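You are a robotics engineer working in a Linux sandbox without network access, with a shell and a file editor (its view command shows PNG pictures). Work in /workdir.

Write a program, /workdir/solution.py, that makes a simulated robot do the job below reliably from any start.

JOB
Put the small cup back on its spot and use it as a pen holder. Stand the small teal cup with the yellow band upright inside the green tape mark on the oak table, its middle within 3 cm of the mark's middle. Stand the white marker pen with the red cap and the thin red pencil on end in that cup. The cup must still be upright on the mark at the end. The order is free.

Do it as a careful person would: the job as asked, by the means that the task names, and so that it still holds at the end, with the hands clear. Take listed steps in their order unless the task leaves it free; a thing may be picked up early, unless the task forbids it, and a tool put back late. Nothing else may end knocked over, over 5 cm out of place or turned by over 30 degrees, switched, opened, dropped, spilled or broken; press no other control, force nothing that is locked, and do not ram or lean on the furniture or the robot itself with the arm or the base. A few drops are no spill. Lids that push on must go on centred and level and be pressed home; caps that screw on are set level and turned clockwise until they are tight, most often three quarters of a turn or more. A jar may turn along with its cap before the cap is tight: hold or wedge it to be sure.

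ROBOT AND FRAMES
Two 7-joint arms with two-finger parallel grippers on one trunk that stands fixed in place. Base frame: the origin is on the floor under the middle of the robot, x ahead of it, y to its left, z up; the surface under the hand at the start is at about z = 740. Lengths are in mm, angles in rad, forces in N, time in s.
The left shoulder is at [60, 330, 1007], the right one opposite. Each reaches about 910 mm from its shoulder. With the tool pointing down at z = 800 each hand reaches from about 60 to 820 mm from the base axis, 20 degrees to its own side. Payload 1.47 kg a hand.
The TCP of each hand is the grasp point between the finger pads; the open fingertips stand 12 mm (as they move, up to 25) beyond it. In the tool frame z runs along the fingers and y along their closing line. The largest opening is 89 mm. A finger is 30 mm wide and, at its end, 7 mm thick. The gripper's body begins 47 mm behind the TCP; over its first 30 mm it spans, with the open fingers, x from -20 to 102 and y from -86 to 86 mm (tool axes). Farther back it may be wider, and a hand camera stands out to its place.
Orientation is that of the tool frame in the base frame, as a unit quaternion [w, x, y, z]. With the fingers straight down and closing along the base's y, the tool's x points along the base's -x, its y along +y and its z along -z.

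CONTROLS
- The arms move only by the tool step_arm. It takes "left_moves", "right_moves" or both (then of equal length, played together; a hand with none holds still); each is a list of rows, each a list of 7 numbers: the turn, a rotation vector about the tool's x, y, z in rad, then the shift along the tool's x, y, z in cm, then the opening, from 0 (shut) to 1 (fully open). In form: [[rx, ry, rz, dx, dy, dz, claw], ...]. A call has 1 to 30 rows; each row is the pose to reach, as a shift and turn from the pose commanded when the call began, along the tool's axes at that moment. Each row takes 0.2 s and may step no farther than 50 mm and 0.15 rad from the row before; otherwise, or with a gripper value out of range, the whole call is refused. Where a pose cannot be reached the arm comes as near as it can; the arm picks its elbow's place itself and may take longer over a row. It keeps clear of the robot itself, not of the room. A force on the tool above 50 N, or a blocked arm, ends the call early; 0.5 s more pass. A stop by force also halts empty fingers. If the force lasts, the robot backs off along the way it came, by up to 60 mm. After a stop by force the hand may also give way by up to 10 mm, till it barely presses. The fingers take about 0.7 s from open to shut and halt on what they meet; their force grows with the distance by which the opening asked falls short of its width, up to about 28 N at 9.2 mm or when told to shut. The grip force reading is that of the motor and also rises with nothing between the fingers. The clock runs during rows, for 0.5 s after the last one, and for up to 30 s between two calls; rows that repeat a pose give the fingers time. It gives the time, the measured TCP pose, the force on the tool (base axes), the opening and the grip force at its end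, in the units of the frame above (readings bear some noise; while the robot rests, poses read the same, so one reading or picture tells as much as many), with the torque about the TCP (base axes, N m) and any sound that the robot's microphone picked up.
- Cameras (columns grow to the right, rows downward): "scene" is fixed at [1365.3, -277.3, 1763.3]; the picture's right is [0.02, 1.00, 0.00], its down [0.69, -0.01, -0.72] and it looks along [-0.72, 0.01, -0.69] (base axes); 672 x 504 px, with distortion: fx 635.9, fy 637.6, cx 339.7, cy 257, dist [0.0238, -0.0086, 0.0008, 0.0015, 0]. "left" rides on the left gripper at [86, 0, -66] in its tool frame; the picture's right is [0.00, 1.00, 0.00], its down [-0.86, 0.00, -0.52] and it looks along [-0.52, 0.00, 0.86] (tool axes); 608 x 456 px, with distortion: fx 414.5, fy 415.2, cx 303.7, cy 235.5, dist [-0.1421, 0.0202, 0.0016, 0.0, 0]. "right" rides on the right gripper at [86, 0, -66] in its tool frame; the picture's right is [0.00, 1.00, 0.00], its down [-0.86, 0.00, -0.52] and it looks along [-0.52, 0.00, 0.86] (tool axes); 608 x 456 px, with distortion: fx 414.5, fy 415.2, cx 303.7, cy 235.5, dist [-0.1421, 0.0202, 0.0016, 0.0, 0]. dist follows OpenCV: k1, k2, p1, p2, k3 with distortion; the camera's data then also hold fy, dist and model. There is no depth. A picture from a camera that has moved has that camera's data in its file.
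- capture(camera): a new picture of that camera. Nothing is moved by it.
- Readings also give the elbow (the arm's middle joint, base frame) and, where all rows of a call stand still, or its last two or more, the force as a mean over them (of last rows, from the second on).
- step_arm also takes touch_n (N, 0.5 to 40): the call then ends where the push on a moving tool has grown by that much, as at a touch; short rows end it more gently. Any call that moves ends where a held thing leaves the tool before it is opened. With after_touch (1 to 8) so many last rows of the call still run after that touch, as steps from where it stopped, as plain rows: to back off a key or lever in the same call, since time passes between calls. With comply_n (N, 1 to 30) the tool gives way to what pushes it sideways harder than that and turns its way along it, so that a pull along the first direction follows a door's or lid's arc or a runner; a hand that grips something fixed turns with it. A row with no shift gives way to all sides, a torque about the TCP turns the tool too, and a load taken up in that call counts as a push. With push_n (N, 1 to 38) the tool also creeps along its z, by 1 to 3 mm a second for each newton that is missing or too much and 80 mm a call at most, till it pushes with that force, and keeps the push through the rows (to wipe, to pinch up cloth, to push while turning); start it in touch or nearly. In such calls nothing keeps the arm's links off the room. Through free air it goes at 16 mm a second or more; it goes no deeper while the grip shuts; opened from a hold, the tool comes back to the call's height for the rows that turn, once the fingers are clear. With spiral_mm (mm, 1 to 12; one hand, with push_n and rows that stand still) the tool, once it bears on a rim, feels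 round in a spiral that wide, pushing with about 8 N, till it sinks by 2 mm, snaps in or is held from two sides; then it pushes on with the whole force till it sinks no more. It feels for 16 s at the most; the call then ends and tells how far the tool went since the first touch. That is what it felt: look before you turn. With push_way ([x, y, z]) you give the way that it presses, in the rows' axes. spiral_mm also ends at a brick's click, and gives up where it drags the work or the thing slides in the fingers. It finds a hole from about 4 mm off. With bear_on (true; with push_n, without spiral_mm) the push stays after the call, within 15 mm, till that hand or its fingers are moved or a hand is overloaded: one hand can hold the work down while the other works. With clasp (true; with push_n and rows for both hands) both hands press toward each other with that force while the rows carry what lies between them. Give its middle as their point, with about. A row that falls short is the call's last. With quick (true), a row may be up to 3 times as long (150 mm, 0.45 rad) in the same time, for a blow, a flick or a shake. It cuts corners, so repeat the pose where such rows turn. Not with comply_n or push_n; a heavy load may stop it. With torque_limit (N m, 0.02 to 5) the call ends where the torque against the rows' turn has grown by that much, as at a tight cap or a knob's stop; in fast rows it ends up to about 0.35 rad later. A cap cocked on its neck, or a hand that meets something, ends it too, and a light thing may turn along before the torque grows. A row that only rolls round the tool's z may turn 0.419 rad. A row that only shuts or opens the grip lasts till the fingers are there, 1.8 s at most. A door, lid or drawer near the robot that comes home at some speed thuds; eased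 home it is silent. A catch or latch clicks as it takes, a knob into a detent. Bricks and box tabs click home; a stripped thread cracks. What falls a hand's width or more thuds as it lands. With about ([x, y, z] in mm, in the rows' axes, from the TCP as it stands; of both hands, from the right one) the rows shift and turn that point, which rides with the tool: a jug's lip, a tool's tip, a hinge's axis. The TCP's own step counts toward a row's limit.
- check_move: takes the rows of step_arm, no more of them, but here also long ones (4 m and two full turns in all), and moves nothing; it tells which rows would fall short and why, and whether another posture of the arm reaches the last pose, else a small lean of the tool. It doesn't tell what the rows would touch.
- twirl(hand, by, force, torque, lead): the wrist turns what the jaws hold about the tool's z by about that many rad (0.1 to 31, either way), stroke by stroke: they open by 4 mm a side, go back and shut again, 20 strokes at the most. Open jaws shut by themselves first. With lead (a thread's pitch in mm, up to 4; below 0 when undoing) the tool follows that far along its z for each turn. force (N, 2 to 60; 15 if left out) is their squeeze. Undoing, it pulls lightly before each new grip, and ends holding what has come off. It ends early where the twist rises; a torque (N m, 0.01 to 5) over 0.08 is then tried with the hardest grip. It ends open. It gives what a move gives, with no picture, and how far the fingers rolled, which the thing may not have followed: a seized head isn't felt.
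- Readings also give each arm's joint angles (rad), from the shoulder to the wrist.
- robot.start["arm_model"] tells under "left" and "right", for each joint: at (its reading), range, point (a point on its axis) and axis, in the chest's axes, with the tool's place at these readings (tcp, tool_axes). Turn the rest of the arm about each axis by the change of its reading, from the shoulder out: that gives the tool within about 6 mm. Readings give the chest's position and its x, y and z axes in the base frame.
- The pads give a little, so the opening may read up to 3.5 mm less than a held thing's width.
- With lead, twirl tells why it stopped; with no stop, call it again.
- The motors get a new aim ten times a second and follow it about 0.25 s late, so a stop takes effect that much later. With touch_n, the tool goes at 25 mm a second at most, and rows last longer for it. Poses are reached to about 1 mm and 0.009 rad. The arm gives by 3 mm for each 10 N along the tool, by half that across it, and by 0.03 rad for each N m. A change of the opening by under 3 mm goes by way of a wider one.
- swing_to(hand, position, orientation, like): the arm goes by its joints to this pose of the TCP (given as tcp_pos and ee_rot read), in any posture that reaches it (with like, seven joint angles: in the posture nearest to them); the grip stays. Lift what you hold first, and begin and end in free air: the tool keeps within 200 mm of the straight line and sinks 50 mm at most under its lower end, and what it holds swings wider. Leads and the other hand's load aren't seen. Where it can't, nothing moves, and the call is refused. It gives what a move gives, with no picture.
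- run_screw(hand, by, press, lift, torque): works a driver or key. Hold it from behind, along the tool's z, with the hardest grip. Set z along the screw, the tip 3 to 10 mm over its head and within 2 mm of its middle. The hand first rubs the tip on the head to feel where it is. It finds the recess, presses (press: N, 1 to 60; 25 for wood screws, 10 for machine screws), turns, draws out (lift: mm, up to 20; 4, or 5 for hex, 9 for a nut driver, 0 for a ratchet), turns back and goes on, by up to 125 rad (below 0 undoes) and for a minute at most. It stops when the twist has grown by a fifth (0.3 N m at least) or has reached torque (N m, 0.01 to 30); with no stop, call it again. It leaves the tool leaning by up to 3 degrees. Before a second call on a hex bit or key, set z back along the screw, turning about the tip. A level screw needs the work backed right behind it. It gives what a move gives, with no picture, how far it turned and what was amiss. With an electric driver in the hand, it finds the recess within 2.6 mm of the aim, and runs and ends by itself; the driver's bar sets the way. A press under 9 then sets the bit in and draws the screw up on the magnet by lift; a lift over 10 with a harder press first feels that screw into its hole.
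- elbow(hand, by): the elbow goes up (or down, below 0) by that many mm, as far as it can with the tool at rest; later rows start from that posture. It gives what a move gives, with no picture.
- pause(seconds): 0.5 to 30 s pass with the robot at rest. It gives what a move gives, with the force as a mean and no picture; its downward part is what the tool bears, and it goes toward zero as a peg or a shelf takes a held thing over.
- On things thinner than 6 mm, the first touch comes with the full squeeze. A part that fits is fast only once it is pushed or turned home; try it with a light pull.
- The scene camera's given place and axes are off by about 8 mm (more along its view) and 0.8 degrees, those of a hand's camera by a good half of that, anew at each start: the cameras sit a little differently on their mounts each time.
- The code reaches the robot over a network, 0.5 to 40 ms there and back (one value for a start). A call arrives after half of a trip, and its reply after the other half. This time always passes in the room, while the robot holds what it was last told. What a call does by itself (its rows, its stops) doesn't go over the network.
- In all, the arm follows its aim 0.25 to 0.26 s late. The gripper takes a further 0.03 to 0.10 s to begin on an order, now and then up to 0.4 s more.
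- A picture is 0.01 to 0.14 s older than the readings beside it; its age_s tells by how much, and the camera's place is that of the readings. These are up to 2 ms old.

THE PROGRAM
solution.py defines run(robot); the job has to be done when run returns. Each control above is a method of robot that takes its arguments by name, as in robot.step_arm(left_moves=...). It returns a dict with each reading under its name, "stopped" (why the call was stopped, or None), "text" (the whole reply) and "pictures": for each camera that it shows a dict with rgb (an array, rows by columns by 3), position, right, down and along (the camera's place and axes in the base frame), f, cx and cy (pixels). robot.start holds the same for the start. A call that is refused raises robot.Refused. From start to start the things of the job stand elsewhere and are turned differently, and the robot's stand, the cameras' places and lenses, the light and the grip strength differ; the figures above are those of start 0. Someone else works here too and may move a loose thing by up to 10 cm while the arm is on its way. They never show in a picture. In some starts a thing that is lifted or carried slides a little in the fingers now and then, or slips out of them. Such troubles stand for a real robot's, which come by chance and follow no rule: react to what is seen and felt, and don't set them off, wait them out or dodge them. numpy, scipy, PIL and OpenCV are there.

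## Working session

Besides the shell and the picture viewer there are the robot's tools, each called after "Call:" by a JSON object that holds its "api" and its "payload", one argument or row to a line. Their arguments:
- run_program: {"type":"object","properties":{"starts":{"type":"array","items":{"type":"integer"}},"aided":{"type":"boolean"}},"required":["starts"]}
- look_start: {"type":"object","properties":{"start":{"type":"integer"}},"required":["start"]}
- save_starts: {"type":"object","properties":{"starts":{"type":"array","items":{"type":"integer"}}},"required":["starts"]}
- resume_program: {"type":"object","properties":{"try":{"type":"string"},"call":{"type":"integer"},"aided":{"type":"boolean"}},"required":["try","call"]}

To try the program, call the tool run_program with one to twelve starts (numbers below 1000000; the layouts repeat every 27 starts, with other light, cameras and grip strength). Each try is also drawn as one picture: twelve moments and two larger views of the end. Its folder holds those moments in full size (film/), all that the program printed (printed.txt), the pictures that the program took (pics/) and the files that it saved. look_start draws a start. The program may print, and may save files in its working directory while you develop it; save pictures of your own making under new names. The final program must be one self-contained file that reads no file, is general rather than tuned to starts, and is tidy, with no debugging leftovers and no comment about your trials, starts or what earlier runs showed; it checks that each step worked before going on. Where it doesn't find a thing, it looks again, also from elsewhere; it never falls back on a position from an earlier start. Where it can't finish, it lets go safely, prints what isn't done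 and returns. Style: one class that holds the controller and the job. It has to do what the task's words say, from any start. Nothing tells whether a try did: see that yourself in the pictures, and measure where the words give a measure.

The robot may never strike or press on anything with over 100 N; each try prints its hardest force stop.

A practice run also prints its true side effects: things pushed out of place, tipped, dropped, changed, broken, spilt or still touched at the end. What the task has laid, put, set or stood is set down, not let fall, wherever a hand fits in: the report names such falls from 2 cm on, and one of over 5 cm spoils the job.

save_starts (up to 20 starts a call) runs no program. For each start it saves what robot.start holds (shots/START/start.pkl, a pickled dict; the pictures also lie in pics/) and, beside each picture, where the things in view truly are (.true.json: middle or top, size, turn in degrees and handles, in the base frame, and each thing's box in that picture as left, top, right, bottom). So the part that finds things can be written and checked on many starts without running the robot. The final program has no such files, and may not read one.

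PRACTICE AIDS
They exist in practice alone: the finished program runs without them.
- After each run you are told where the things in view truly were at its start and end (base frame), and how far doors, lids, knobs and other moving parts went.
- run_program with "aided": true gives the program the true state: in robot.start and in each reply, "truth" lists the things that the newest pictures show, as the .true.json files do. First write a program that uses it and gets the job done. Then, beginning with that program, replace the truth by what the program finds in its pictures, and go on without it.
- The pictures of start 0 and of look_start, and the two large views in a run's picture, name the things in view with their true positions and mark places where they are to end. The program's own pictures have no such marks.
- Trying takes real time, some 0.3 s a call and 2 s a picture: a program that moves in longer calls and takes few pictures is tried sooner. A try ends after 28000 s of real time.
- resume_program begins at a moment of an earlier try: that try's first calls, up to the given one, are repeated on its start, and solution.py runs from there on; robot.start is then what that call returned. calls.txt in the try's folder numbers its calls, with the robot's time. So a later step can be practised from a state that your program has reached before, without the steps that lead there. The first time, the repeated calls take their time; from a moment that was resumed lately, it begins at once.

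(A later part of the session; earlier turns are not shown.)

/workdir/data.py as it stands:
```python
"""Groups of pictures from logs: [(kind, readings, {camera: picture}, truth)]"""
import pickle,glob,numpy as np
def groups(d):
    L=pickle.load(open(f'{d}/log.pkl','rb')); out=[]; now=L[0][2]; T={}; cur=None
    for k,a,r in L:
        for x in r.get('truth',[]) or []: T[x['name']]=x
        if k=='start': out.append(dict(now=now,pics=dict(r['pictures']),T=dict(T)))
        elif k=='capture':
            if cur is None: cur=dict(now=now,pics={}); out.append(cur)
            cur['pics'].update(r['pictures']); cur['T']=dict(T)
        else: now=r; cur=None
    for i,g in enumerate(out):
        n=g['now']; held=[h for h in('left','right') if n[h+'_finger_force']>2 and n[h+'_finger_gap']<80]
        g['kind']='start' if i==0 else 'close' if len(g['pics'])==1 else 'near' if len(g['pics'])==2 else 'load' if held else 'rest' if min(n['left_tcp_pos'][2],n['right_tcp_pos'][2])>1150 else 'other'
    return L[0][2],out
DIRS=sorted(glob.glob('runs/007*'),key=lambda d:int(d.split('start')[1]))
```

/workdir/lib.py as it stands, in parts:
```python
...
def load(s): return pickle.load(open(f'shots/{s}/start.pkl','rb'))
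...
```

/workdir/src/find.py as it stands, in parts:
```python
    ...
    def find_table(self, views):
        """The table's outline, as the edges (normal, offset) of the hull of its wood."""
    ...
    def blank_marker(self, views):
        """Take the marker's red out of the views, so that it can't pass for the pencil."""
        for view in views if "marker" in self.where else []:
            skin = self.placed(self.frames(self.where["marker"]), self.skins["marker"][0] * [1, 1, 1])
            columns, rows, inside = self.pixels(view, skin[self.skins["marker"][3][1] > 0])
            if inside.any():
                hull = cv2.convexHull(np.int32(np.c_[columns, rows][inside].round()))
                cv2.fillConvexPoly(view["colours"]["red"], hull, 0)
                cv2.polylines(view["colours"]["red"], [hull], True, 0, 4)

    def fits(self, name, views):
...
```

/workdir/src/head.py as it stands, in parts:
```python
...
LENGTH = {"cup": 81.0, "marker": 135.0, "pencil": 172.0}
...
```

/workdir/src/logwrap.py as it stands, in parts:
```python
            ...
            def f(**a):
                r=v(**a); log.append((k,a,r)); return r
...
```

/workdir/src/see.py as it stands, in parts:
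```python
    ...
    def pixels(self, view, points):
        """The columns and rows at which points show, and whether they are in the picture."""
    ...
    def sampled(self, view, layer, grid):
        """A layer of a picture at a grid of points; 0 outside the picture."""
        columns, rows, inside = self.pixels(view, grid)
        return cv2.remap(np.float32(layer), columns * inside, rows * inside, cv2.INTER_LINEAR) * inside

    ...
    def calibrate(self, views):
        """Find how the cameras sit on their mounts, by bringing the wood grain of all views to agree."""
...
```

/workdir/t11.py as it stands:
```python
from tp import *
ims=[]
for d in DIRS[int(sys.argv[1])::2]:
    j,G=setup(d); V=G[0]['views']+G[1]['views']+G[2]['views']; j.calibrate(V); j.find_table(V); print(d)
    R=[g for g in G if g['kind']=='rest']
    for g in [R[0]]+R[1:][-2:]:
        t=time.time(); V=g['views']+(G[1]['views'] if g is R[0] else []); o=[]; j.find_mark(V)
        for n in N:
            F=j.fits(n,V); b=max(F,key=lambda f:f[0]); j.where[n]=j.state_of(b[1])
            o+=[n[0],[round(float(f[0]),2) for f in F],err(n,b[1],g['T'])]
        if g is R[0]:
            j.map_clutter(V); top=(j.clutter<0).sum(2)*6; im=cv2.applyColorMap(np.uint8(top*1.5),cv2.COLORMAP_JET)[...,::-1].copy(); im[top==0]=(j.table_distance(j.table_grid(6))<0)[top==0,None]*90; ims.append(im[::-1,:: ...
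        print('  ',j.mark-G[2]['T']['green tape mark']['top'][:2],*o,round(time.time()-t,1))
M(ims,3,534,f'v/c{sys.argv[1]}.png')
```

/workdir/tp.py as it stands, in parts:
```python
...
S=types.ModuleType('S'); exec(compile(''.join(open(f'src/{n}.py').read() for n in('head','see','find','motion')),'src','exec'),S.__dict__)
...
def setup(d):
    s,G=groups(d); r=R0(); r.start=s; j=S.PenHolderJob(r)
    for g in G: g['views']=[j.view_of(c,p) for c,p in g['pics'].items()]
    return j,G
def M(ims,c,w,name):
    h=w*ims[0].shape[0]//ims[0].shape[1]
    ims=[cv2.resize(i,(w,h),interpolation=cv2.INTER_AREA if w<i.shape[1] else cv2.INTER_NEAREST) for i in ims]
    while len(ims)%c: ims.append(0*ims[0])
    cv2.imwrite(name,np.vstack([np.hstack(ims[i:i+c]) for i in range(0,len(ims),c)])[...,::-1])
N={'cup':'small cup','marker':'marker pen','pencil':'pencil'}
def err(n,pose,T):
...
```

View /workdir/v/a.png

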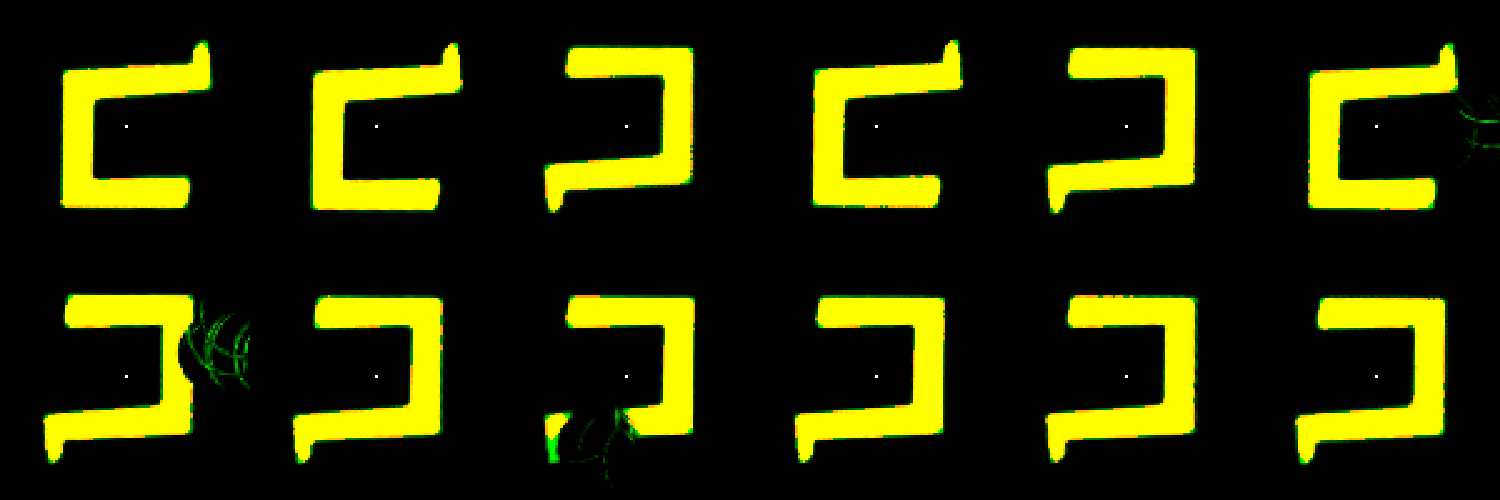

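```bash
cd /workdir && export OMP_NUM_THREADS=1 && sed -i 's/^MARK_SIZE = .*/MARK_SIZE = (118.0, 131.0)/' src/head.py && sed -i 's/ \* \[1, 1, 1\])/)/' src/find.py && (python t11.py 0 > f1.txt & python t11.py 1 > f2.txt; wait; cat f1.txt f2.txt)
```

```text
runs/007_start0
   [-2.  6.] c [1.87, 0.64] [-0.9 -0.3] m [4.23, 0.3, 0.0] [-1.2  0.8 -0.8] p [1.87, 0.11, 0.0] [-1.8  0.8  0.4] 3.8
   [-2.  6.] c [1.16, 0.16] [0.3 0. ] m [-0.11, 0.86, -0.18] [ 2.5 -4.5 24.7 -0.7 -2.6] p [1.89, -0.09, 0.0] [-2.8  0.7  0.4] 2.0
   [-2.  6.] c [1.23, 0.2] [-0.1 -0.7] m [0.07, 0.67, -0.31] [ 1.3 -0.8 18.8  0.6 -1.3] p [0.07, 0.01, 0.0] [   2.3  377.5   78.1  -81.2 -155.4] 2.3
runs/007_start2
   [ 2. -7.] c [1.17, 0.14] [-0.8 -0.1] m [2.69, 0.03, 0.0] [-0.6  1.2  0.9] p [2.28, -0.19, 0.0] [-0.4 -1.  -0. ] 3.9
   [ 2. -7.] c [1.18, 0.13] [-1.6  0.3] m [0.42, 0.96, -0.17] [-2.1 -0.8  6.3  2.   0.7] p [1.38, -0.01, 0.0] [ 0.  -0.9 -0.1] 2.1
   [ 2. -7.] c [1.16, 0.11] [-0.5 -0.8] m [0.42, 0.91, -0.15] [-0.6 -0.5  1.2 -0.2 -2.1] p [0.1, 0.78, -0.37] [-0.5  1.7 -4.8  0.1  1. ] 2.3
runs/007_start6
   [ 2. -5.] c [0.89, -0.22] [0.3 2.1] m [2.75, 0.08, 0.0] [ 2.   0.6 -1.1] p [2.93, -0.21, 0.0] [ 0.6  0.9 -0.2] 4.0
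   [ 2. -5.] c [1.01, 0.03] [-0.7  1.5] m [0.12, 1.62, -0.04] [ 1.3  2.6 -2.5 -0.7 -1.9] p [1.64, -0.01, 0.0] [-0.1  0.8 -0.7] 2.1
   [ 2. -5.] c [1.07, 0.06] [-0.6  1.9] m [0.13, 1.49, 0.2] [ 1.7  3.4 -5.6  0.1 -2.1] p [0.13, 0.3, -0.41] [-1.8 -2.1 -0.8 -0.4  0.1] 2.2
runs/007_start9
   [ 1. -8.] c [1.45, -0.11] [-0.8 -0.6] m [2.55, 0.14, 0.0] [ 0.2  0.6 -0.4] p [2.81, -0.04, 0.0] [-2.  -1.5 -0.2] 3.5
   [ 0. -9.] c [0.71, -0.24] [-0.6 -0.4] m [0.5, 1.46, -0.23] [ 1.9  0.  -0.4 -1.  -4.3] p [1.46, -0.05, 0.0] [-1.1 -2.5  0.1] 2.1
   [ 0. -9.] c [0.8, -0.17] [-1. -1.] m [0.52, 1.51, -0.26] [ 2.8 -0.2 -0.9 -0.7 -4.1] p [0.14, 0.38, -0.57] [-1.2  2.7 -4.7 -0.1  1.5] 2.6
runs/007_start15
   [-7.1 -4.9] c [1.12, 0.02] [-1.3  0.7] m [2.73, -0.02, 0.0] [-0.4  0.5 -0. ] p [3.32, -0.27, 0.0] [ 2.3  0.4 -0.4] 3.5
   [ 1.9 -5.1] c [0.98, -0.06] [-1.2  1. ] m [0.44, 1.14, -0.16] [-0.6  5.4 -7.1 -1.4 -1.6] p [1.97, -0.13, 0.0] [ 1.9  0.3 -0.3] 2.2
   [ 1.9 -5.1] c [1.0, -0.06] [-1.5  0.7] m [0.41, 1.13, -0.03] [ 0.1  4.5 -8.7 -1.9 -2.4] p [0.24, 0.2, -0.93] [ 618.3  606.4   36.8  -73.2 -141.4] 2.4
runs/007_start18
   [ 1. -5.] c [1.14, -0.01] [-1.   1.4] m [2.6, -0.09, -0.53] [-2.1 -0.6  0.4] p [2.56, -0.36, 0.0] [-2.9  0.9  0.3] 3.5
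   [ 1. -5.] c [1.38, 0.31] [-1.1  1.9] m [0.38, 1.62, 0.27] [-0.2 -0.7 -1.4 -1.  -1.2] p [1.52, -0.0, 0.0] [-4.2  0.4  0.3] 2.1
   [ 1. -5.] c [1.38, 0.3] [-1.1  2.4] m [0.3, 1.52, 0.42] [-1.1 -0.8  1.1 -1.6 -1. ] p [0.14, 0.7, -0.31] [-1.2 -2.3  0.1 -0.1  1.7] 2.2
runs/007_start1
   [-1.  8.] c [1.81, 0.03] [1.1 0.2] m [4.37, 0.02, 0.0] [-1.5  1.5 -0.5] p [3.21, -0.1, 0.0] [-0.6  1.5  0.1] 3.6
   [-1.  8.] c [0.78, -0.11] [ 2.3 -0.7] m [0.09, 1.13, 0.17] [-1.5 -0.1  8.7 -1.9 -2.5] p [1.81, 0.01, 0.0] [-0.   1.3  0.7] 2.0
   [-1.  8.] c [0.83, -0.1] [ 1.5 -0.4] m [0.09, 1.17, 0.22] [ 0.4  1.3 -2.  -1.8 -1.3] p [-0.36, 0.83, -0.25] [-2.3 -1.3 -0.5  1.9  2.6] 2.2
runs/007_start3
   [-3.  8.] c [2.15, 0.33] [-1.2  0.3] m [4.42, 0.1, 0.0] [ 0.5  2.  -0. ] p [1.6, -0.08, 0.0] [-4.6 -0.2 -0. ] 3.7
   [-3.  8.] c [1.39, 0.2] [-0.3  0. ] m [0.18, 1.36, 0.16] [-0.1  2.  -1.9 -1.  -1.3] p [1.65, -0.14, 0.0] [-1.5  0.1 -0.2] 2.2
   [-3.  8.] c [1.39, 0.21] [-0.4  0.2] m [0.15, 1.23, 0.09] [ 0.3  1.1 -0.5 -1.4 -1.8] p [0.01, 0.63, -0.07] [-0.1  0.2 -0.9 -1.3  0.3] 2.3
runs/007_start7
   [-0.8  4.9] c [1.54, -0.03] [ 1.4 -1.4] m [3.66, 0.1, 0.0] [ 1.9  1.5 -0.5] p [1.83, -0.2, 0.0] [-0.8  1.7 -0.1] 3.4
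   [-0.7  4.9] c [1.04, -0.05] [ 1.  -0.8] m [0.08, 1.18, -0.02] [ 2.1  1.3  0.2 -1.2 -1.5] p [1.77, -0.11, 0.0] [-0.9  1.2 -0.6] 2.1
   [-0.7  4.9] c [1.07, -0.01] [ 0.8 -1. ] m [0.04, 1.04, 0.1] [ 0.5  1.5 -0.4 -0.5 -0.6] p [0.07, 0.33, -0.0] [-1.5 -0.2 -0.1  0.  -0. ] 2.5
runs/007_start10
   [ 2.  -6.9] c [1.24, 0.08] [-1.1 -1.1] m [2.81, 0.05, 0.0] [-1.4  1.6  0.3] p [2.33, -0.27, 0.0] [-2.8 -1.2  0.1] 3.5
   [ 2.  -6.9] c [1.04, -0.04] [-0.5 -0.8] m [0.33, 1.46, 0.02] [ 0.8  2.3 -8.5  0.5  0.6] p [1.59, 0.01, -0.56] [-2.6 -1.4 -0.1] 2.3
   [ 2.  -6.9] c [1.08, 0.0] [-0.2 -0.3] m [0.36, 1.53, -0.04] [ 1.5  3.  -9.1  0.2  0.2] p [0.07, 0.39, -0.75] [-0.2  0.2 -1.1 -0.3  0.6] 2.4
runs/007_start17
   [ 2. -5.] c [1.15, 0.14] [-1.4  0.5] m [4.47, 0.0, 0.0] [-0.8  2.3  0.6] p [3.28, -0.27, 0.0] [-2.1  1.2  0.5] 3.7
   [ 1.9 -5. ] c [0.77, -0.14] [-1.4  1.2] m [2.67, -0.03, -0.26] [-0.8  2.6  0.5] p [1.93, -0.26, 0.0] [-3.   1.4  0.9] 2.3
runs/007_start21
   [ 2. -5.] c [1.39, -0.17] [0.2 1.3] m [2.66, 0.09, -0.78] [-0.1  1.8 -0.2] p [1.74, -0.13, -0.92] [-0.7 -1.  -0. ] 4.3
   [ 2. -5.] c [1.04, -0.03] [0.7 1.9] m [0.18, 1.1, -0.33] [  0.5   0.6 -15.5   2.1   0.2] p [1.91, -0.11, 0.0] [-0.6 -0.3  0.4] 2.0
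   [ 2. -5.] c [1.09, 0.02] [0.5 1. ] m [0.2, 0.95, -0.51] [ 0.2 -2.9 19.9  0.5 -1.4] p [0.01, 0.66, -0.48] [ 1.3  1.4 -0.6 -0.8 -0.8] 2.5
```

View /workdir/v/c0.png

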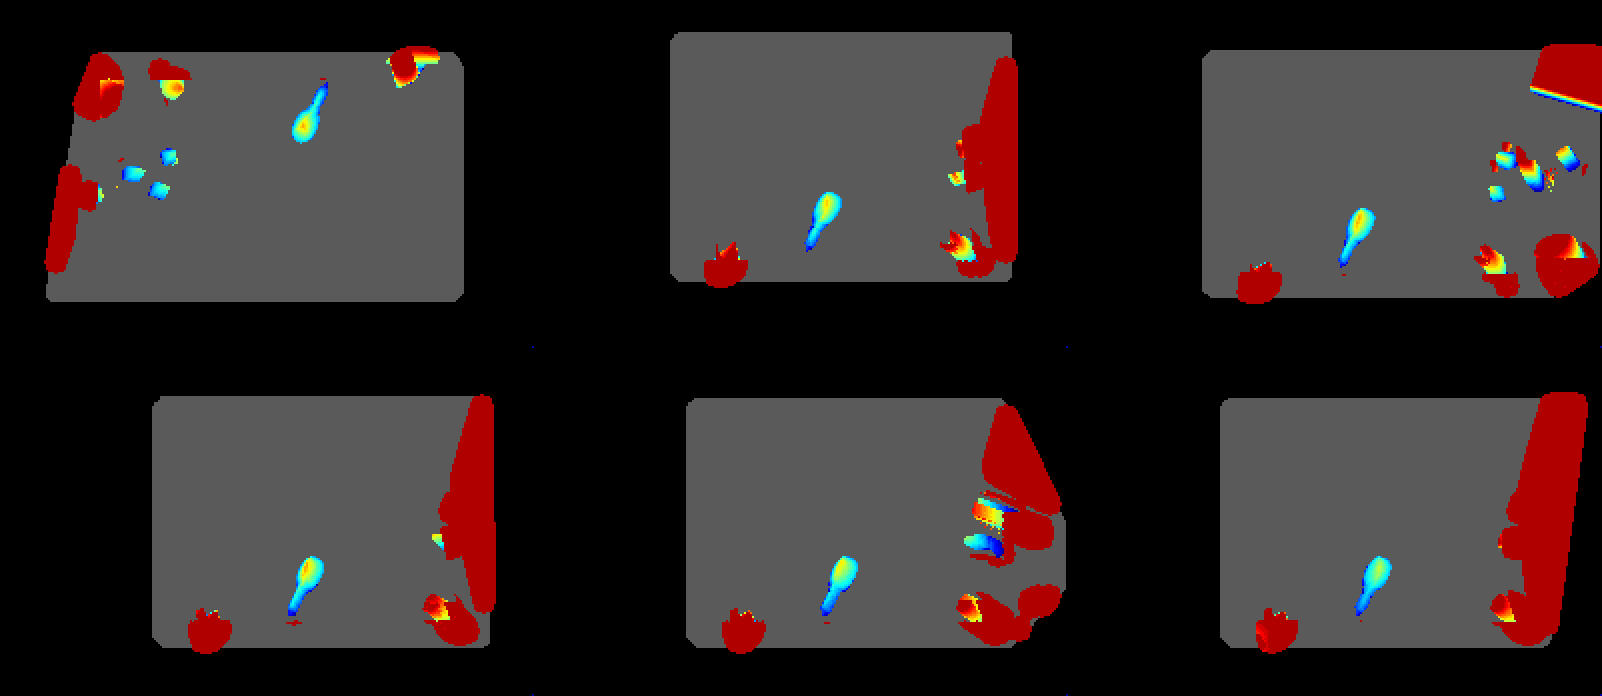

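```bash
cd /workdir && export OMP_NUM_THREADS=1 && cat > t12.py <<'E'
from tp import *
ims=[]
for s in (0,15,6,7):
    j,G=setup(f'runs/007_start{s}'); V=G[0]['views']+G[1]['views']+G[2]['views']; j.calibrate(V); j.find_table(V)
    g=[g for g in G if g['kind']=='rest'][-1]; print(g['T']['pencil'],g['T']['marker pen'])
    for v in g['views']:
        c,r,_=j.pixels(v,np.array([g['T']['small cup']['centre']])+[0,0,50]); c,r=int(c[0]),int(r[0])
        for im in (g['pics'][v['camera']]['rgb'],np.uint8(255*np.dstack([v['colours']['red'],.4*v['colours']['table'],v['colours']['white']]))):
            ims.append(cv2.getRectSubPix(np.ascontiguousarray(im),(90,90),(c,r)))
M(ims,6,270,'v/a.png')
E
python t12.py
```

```text
{'name': 'pencil', 'centre': [540.0, -451.0, 825.0], 'size': [172.0, 8.0, 8.0], 'yaw': 118.0, 'tilt': 68, 'foot_top_z': [744.0, 907.0]} {'name': 'marker pen', 'centre': [542.0, -459.0, 811.0], 'size': [135.0, 20.0, 18.0], 'yaw': -47.0, 'tilt': 76, 'foot_top_z': [743.0, 879.0]}
{'name': 'pencil', 'centre': [632.0, 211.0, 817.0], 'size': [172.0, 8.0, 8.0], 'yaw': -157.0, 'tilt': 59, 'foot_top_z': [743.0, 892.0]} {'name': 'marker pen', 'centre': [628.0, 195.0, 807.0], 'size': [135.0, 20.0, 18.0], 'yaw': 24.0, 'tilt': 61, 'foot_top_z': [743.0, 871.0]}
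{'name': 'pencil', 'centre': [620.0, 268.0, 818.0], 'size': [172.0, 8.0, 8.0], 'yaw': -123.0, 'tilt': 61, 'foot_top_z': [743.0, 892.0]} {'name': 'marker pen', 'centre': [629.0, 257.0, 810.0], 'size': [135.0, 20.0, 18.0], 'yaw': 52.0, 'tilt': 72, 'foot_top_z': [743.0, 878.0]}
{'name': 'pencil', 'centre': [605.0, -402.0, 817.0], 'size': [172.0, 8.0, 8.0], 'yaw': 137.0, 'tilt': 60, 'foot_top_z': [743.0, 891.0]} {'name': 'marker pen', 'centre': [591.0, -409.0, 811.0], 'size': [135.0, 20.0, 18.0], 'yaw': -51.0, 'tilt': 70, 'foot_top_z': [744.0, 878.0]}
```

View /workdir/v/a.png

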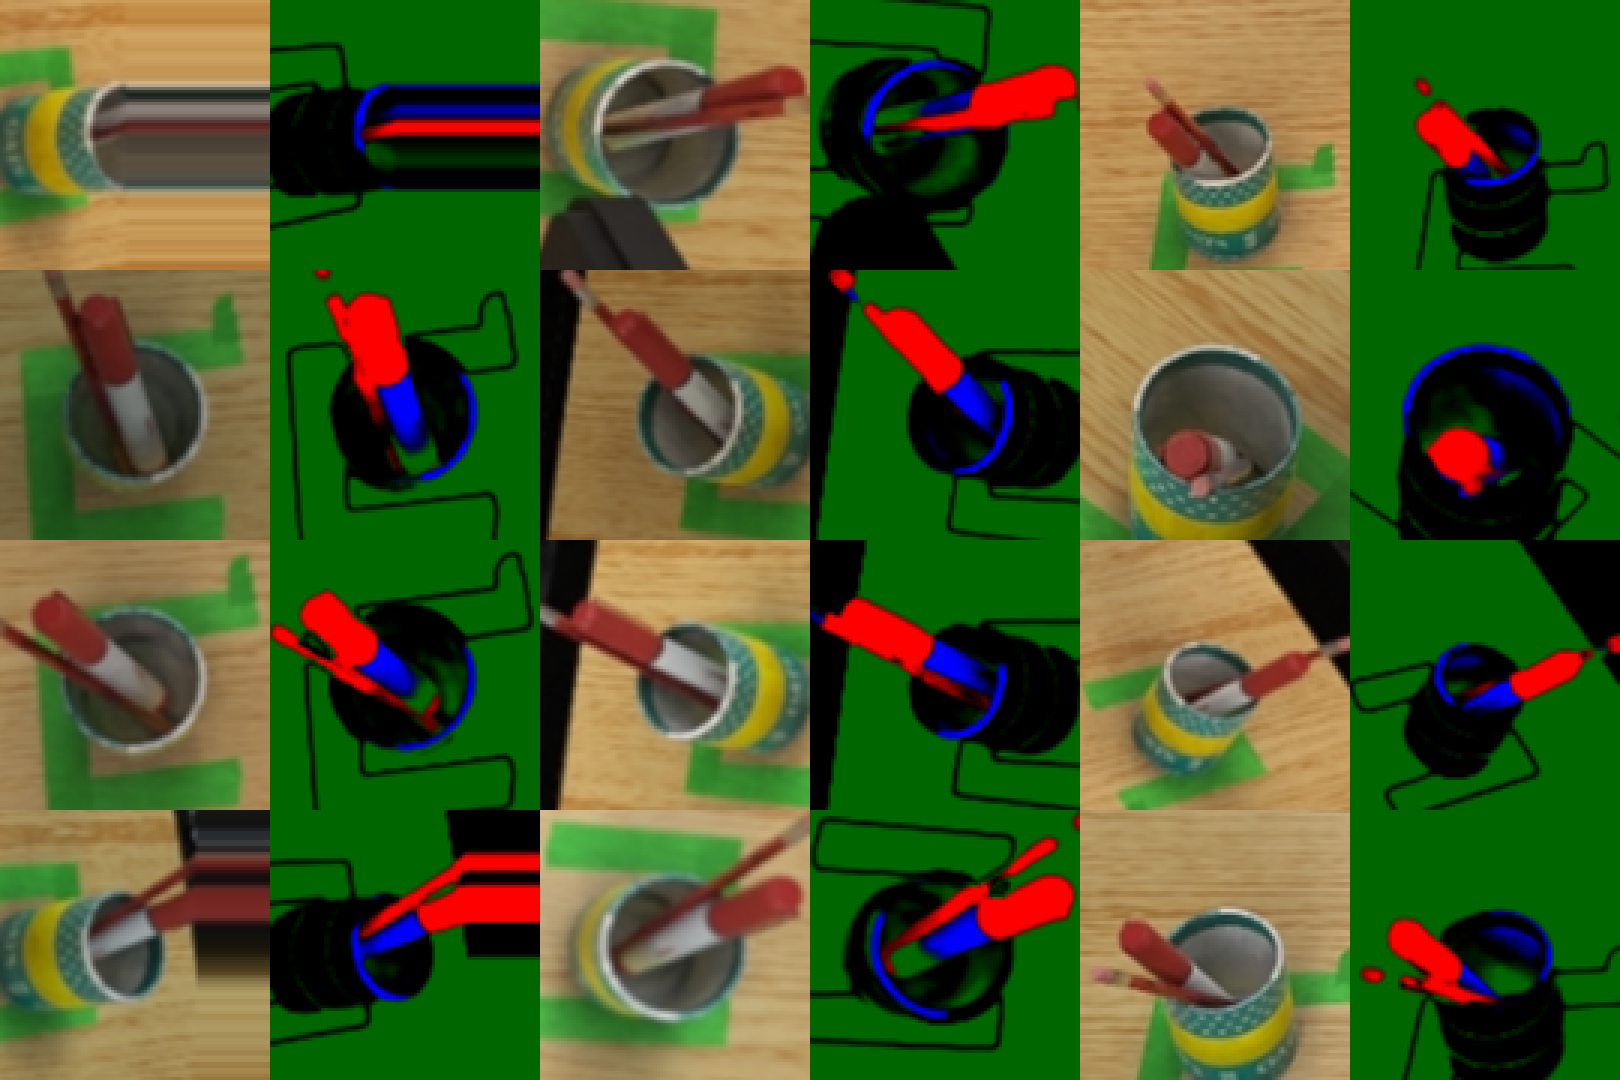

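```bash
cd /workdir && export OMP_NUM_THREADS=1 && python - <<'E'
import pickle,glob,re,collections
C=collections.Counter()
for d in glob.glob('runs/00[4-7]*'):
    try: L=pickle.load(open(d+'/log.pkl','rb'))
    except Exception: continue
    for k,a,r in L:
        if r.get('stopped'): C[re.sub(r'[\d.]+','#',r['stopped'])]+=1
for k,v in C.items(): print(v,k)
L=pickle.load(open('runs/007_start17/log.pkl','rb'))
for k,a,r in L[-16:]:
    if k!='capture': print(k,r['t'],r['left_tcp_pos'],r['left_finger_gap'],r['right_finger_gap'],r['stopped'],[l for l in r['text'].splitlines() if 'ound' in l])
print(L[-1][2].keys())
E
cat > t13.py <<'E'
from tp import *
for d in DIRS[int(sys.argv[1])::2]:
    j,G=setup(d); V=G[0]['views']+G[1]['views']+G[2]['views']; j.calibrate(V); j.find_table(V); print(d)
    for g in G:
        if g['kind']!='close': continue
        h=g['views'][0]['camera']; p=np.array(g['now'][h+'_tcp_pos']); n=min(N,key=lambda n:np.linalg.norm((g['T'][N[n]]['centre']-p)[:2]))
        j.where={}; t=time.time(); F=j.fits(n,g['views']); b=max(F,key=lambda f:f[0])
        print('  ',n,round(p[2]),[round(float(f[0]),2) for f in F],err(n,b[1],g['T']),round(time.time()-t,1))
E
(python t13.py 0 > f1.txt & python t13.py 1 > f2.txt; wait; paste f1.txt f2.txt | column -t -s$'\t')
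```

```text
Traceback (most recent call last):
  File "<stdin>", line 6, in <module>
ValueError: not enough values to unpack (expected 3, got 2)
bash: column: command not found
```

```bash
cd /workdir && export OMP_NUM_THREADS=1 && python - <<'E'
import pickle,glob,re,collections
C=collections.Counter()
for d in glob.glob('runs/007*'):
    L=pickle.load(open(d+'/log.pkl','rb'))
    for k,a,r in L:
        if r.get('stopped'): C[re.sub(r'[\d.]+','#',r['stopped'])]+=1
for k,v in C.items(): print(v,k)
L=pickle.load(open('runs/007_start17/log.pkl','rb'))
for k,a,r in L[-12:]:
    if k!='capture': print(k,r['t'],r['left_tcp_pos'],r['left_finger_gap'],r['right_finger_gap'],r['stopped'],[l for l in r['text'].splitlines() if 'ound' in l])
print(L[-1][2].keys())
E
paste f1.txt f2.txt
```

```text
34 stopped in row # (right hand): the force on the tool changed by as much as was asked; the commanded pose now lies on the row's line, as far along as the tool got
31 stopped in row # (left hand): the force on the tool changed by as much as was asked; the commanded pose now lies on the row's line, as far along as the tool got
2 stopped in row # (right hand): the held thing left the tool; the commanded pose is now the measured one
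3 stopped in row # (left hand): the held thing left the tool; the commanded pose is now the measured one
step_arm 39.9 [520.7, 216.7, 1299.9] 88.7 44.3 None []
step_arm 40.6 [520.7, 216.7, 1299.9] 88.7 44.3 None []
step_arm 42.0 [520.7, 216.7, 1299.9] 88.7 44.3 None []
step_arm 43.9 [520.7, 216.7, 1299.9] 88.7 44.3 stopped in row 7 (right hand): the force on the tool changed by as much as was asked; the commanded pose now lies on the row's line, as far along as the tool got []
step_arm 44.6 [520.7, 216.7, 1299.9] 88.7 44.3 None []
step_arm 47.2 [520.7, 216.7, 1299.9] 88.7 16.7 None []
step_arm 51.7 [520.7, 216.8, 1299.9] 88.7 0.0 None []
step_arm 52.5 [520.8, 216.6, 1299.7] 88.7 0.0 stopped in row 1 (right hand): the held thing left the tool; the commanded pose is now the measured one []
dict_keys(['stopped', 'text', 't', 'left_tcp_pos', 'left_ee_rot', 'left_ft_force', 'left_wrist_torque', 'left_finger_gap', 'left_finger_force', 'left_joint angles', 'left_elbow', 'right_tcp_pos', 'right_ee_rot', 'right_ft_force', 'right_wrist_torque', 'right_finger_gap', 'right_finger_force', 'right_joint angles', 'right_elbow', "right joints allow a turn about the tool's z of", 'chest position', 'chest axes', 'stopped in row 1 (right hand)', 'truth', 'pictures'])
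runs/007_start0	runs/007_start1
   cup 870 [0.76, 0.49] [ 0.1 -4.2] 0.2	   cup 870 [0.71, 0.46] [3.5 0.7] 0.2
   cup 839 [0.6, 0.45] [-14.6 -31.3] 0.2	   cup 839 [0.7, 0.45] [ 7.3 -3.6] 0.2
   marker 861 [0.9] [ 1.8  1.1 -0.7] 0.1	   marker 862 [0.75] [-1.   2.7 -0.3] 0.1
   marker 860 [0.75] [-2.9 -0.   0.2] 0.1	   marker 791 [0.76] [-2.8  2.7  0.5] 0.1
   marker 792 [0.59] [-4.7 -0.4  0.3] 0.1	   pencil 861 [0.55] [ 0.6  0.7 -0. ] 0.1
   pencil 861 [0.6] [-4.2  0.4 -0.1] 0.1	   pencil 791 [0.57] [1.  0.7 0.5] 0.1
   pencil 792 [0.57] [-5.   0.9  0.5] 0.1	runs/007_start3
runs/007_start2	   cup 850 [0.33, 0.17] [-1.4  1.6] 0.2
   cup 890 [0.17, -0.02] [-0.8  0.6] 0.2	   cup 827 [0.2, 0.11] [-1.9  1.6] 0.2
   cup 849 [0.17, 0.04] [-0.1  0.6] 0.2	   marker 861 [0.89] [ 0.4  2.  -0.6] 0.1
   marker 860 [0.8] [-2.2  1.9  0.5] 0.1	   marker 791 [0.66] [ 0.8  1.8 -0.6] 0.1
   marker 793 [0.73] [-1.7  2.1  0.4] 0.1	   pencil 862 [0.53] [-10.3   0.4  -0.2] 0.1
   marker 861 [0.77] [-1.6  0.8  0.4] 0.1	   pencil 793 [0.51] [-2.5  0.7 -0.2] 0.1
   marker 792 [0.74] [-0.6  2.2  0. ] 0.1	runs/007_start7
   marker 860 [0.72] [-3.   1.  -0.7] 0.1	   cup 890 [0.17, -0.03] [0.7 0.1] 0.2
   marker 793 [0.71] [-1.6 -0.3 -1.3] 0.1	   cup 890 [0.17, -0.04] [ 1.1 -0.3] 0.2
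   marker 860 [0.74] [-1.9  1.2  0.4] 0.1	   cup 849 [0.17, 0.09] [ 1.4 -0.7] 0.2
   marker 792 [0.71] [-0.3 -0.1 -1.5] 0.1	   marker 860 [0.84] [ 0.8  1.9 -0.8] 0.1
   pencil 861 [0.59] [-0.1 -1.3  0. ] 0.1	   marker 793 [0.8] [0.3 2.1 0.1] 0.1
   pencil 791 [0.36] [-2.5 -1.2 -0.3] 0.1	   pencil 861 [0.63] [-1.8  0.9 -0.1] 0.1
runs/007_start6	   pencil 793 [0.63] [-2.  1. -0.] 0.1
   cup 870 [0.14, -0.02] [-0.3  1.9] 0.2	runs/007_start10
   cup 839 [0.17, 0.02] [-0.3  2. ] 0.2	   cup 890 [0.17, -0.02] [-0.3 -1.5] 0.2
   marker 859 [0.8] [ 1.5  2.  -0.7] 0.1	   cup 848 [0.17, 0.07] [-0.2 -1.8] 0.2
   marker 793 [0.62] [ 1.6  1.4 -0.6] 0.1	   cup 870 [0.18, 0.07] [-0.4 -2.3] 0.2
   marker 860 [0.87] [0.3 0.3 0.6] 0.1	   cup 838 [0.17, 0.06] [-0.8 -2.3] 0.2
   marker 791 [0.64] [-2.7  0.5 -0.5] 0.1	   marker 861 [0.86] [-1.6  2.4  0. ] 0.1
   pencil 861 [0.62] [-1.9  1.3 -0.6] 0.1	   marker 790 [0.67] [-1.9  2.6  0.5] 0.1
   pencil 792 [0.54] [-1.4  0.8 -0.2] 0.1	   pencil 858 [0.62] [-3.3 -1.3 -0.3] 0.1
runs/007_start9	   pencil 792 [0.6] [-2.8 -1.7 -0.2] 0.1
   cup 890 [0.17, -0.0] [-1.5 -1.6] 0.2	runs/007_start17
   cup 850 [0.16, 0.07] [-1.7 -2.5] 0.2	   cup 890 [0.18, -0.03] [-0.8 -1.6] 0.2
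   marker 860 [0.81] [-2.3  1.3 -0.2] 0.1	   cup 850 [0.16, 0.04] [-0.6 -1. ] 0.2
   marker 861 [0.82] [-0.5  0.2 -0.2] 0.1	   marker 860 [0.87] [-0.5  2.3  0.9] 0.1
   marker 794 [0.84] [ 0.1 -0.4 -0.2] 0.1	   marker 793 [0.79] [-0.4  2.   0.2] 0.1
   pencil 861 [0.5] [-2.7 -1.6 -0.3] 0.1	runs/007_start21
   pencil 792 [0.36] [-20.2  -2.   -0. ] 0.1	   cup 890 [0.17, -0.03] [0.9 1.8] 0.2
runs/007_start15	   cup 849 [0.17, 0.04] [1.8 1.7] 0.2
   cup 890 [0.18, -0.02] [-0.2  0.9] 0.2	   marker 858 [0.79] [-0.9  2.3 -0.3] 0.1
   cup 848 [0.18, 0.06] [-0.1  1.5] 0.2	   marker 791 [0.76] [-1.4  1.9 -0.4] 0.1
   marker 862 [0.72] [2.8 0.2 0. ] 0.1	   marker 853 [0.83] [-2.6  0.1 -0.4] 0.1
   marker 791 [0.7] [ 1.1 -0.2 -1.6] 0.1	   marker 790 [0.83] [-0.6 -0.4 -0.2] 0.1
   pencil 861 [0.55] [-0.5  1.  -0. ] 0.1	   pencil 861 [0.53] [-0.3 -1.3  0.2] 0.1
   pencil 791 [0.41] [ 0.7  0.7 -0.4] 0.1	   pencil 792 [0.52] [-0.4 -1.3  0.1] 0.1
runs/007_start18	   pencil 861 [0.52] [ 0.  -0.6  0.6] 0.1
   cup 890 [0.17, -0.03] [-0.8  1.2] 0.2	   pencil 791 [0.52] [ 0.2 -0.3  0.4] 0.1
   cup 850 [0.14, 0.03] [-0.7  2.7] 0.2	
   marker 859 [0.82] [-1.3 -0.1  0.4] 0.1	
   marker 792 [0.76] [-3.2 -0.2 -0. ] 0.1	
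   pencil 861 [0.57] [-2.   1.7  0.8] 0.1	
   pencil 791 [0.54] [-3.7  1.2  0.4] 0.1	
```

```bash
cd /workdir && export OMP_NUM_THREADS=1 && cat > t12.py <<'E'
from tp import *
ims=[]
for s,ks in ((0,(0,1)),(3,(0,1)),(6,(0,1)),(9,(1,6))):
    j,G=setup(f'runs/007_start{s}'); C=[g for g in G if g['kind']=='close']
    for k in ks:
        g=C[k]; v=g['views'][0]; c=v['colours']
        im=sum(c[n][...,None]*np.array(x) for n,x in (('red',(255,0,0)),('table',(70,50,20)),('white',(200,200,255)),('teal',(0,180,180)),('yellow',(255,255,0))))
        ims+=[g['pics'][v['camera']]['rgb'],np.uint8(im.clip(0,255))]
M(ims,4,400,'v/a.png')
E
python t12.py
```

```text
(no output)
```

View /workdir/v/a.png

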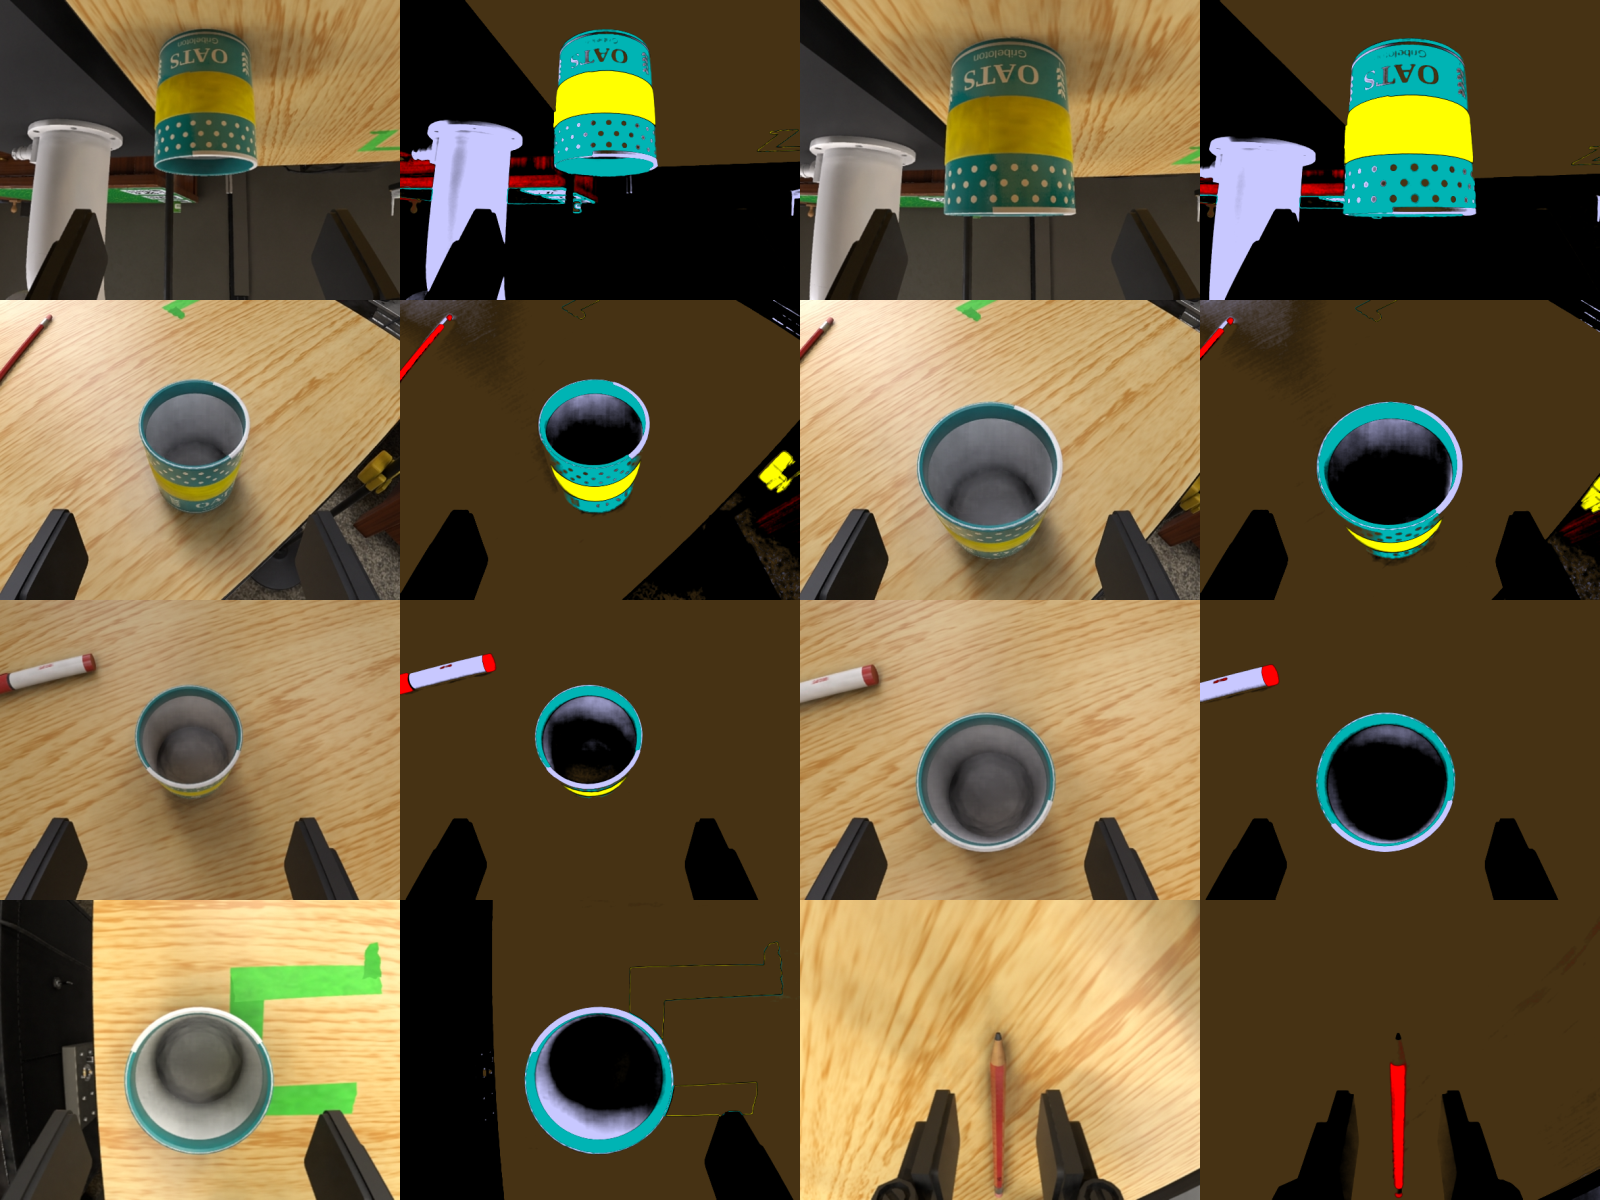

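```bash
cd /workdir && export OMP_NUM_THREADS=1 && cat > t12.py <<'E'
from tp import *
for s in (0,3,6,9,10,18):
    j,G=setup(f'runs/007_start{s}'); V=G[0]['views']+G[1]['views']+G[2]['views']; j.calibrate(V)
    for g in G:
        if g['kind']!='close': continue
        v=g['views'][0]; p=np.array(g['now'][v['camera']+'_tcp_pos']); n=min(N,key=lambda n:np.linalg.norm((g['T'][N[n]]['centre']-p)[:2]))
        if n=='cup' or p[2]<840: continue
        x=g['T'][N[n]]; a=np.radians(x['yaw']); u=np.arange(-10,190.); w=np.arange(-3,4.)
        grid=np.array(x['centre'])+(u[:,None,None]-S.LENGTH[n]/2)*[np.cos(a),np.sin(a),0]+w[None,:,None]*[-np.sin(a),np.cos(a),0]
        r=j.sampled(v,v['colours']['red'],grid).max(1)>.5; print(s,n,u[1:][np.diff(r)!=0])
E
python t12.py
```

```text
0 marker [ -1.  14.  46.  51.  56.  59.  97. 146.]
0 marker [ -3.  78. 140.]
0 pencil [ -2.   7.  20. 110.]
3 marker [ -2.  12.  45.  53.  54.  57.  95. 145.]
3 pencil [ 62. 162.]
6 marker [ -3.  17.  50.  57.  59.  63. 100. 149.]
6 marker [ -8.   2.  34.  39.  43.  46.  83. 138.]
6 pencil [  0.   9.  23. 117.]
9 marker [ -3.   6.  38.  46.  47.  51.  89. 119.]
9 marker [ -3.   6.  89. 119.]
9 pencil [ -5.   5.  16. 158.]
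10 marker [  1.  31.  38.  40.  45.  81. 136.]
10 pencil [ -1.   9.  22. 111.]
18 marker [ -4.   5.  37.  41.  46.  49.  88. 113.]
18 pencil [ -3.   7.  20. 114.]
```

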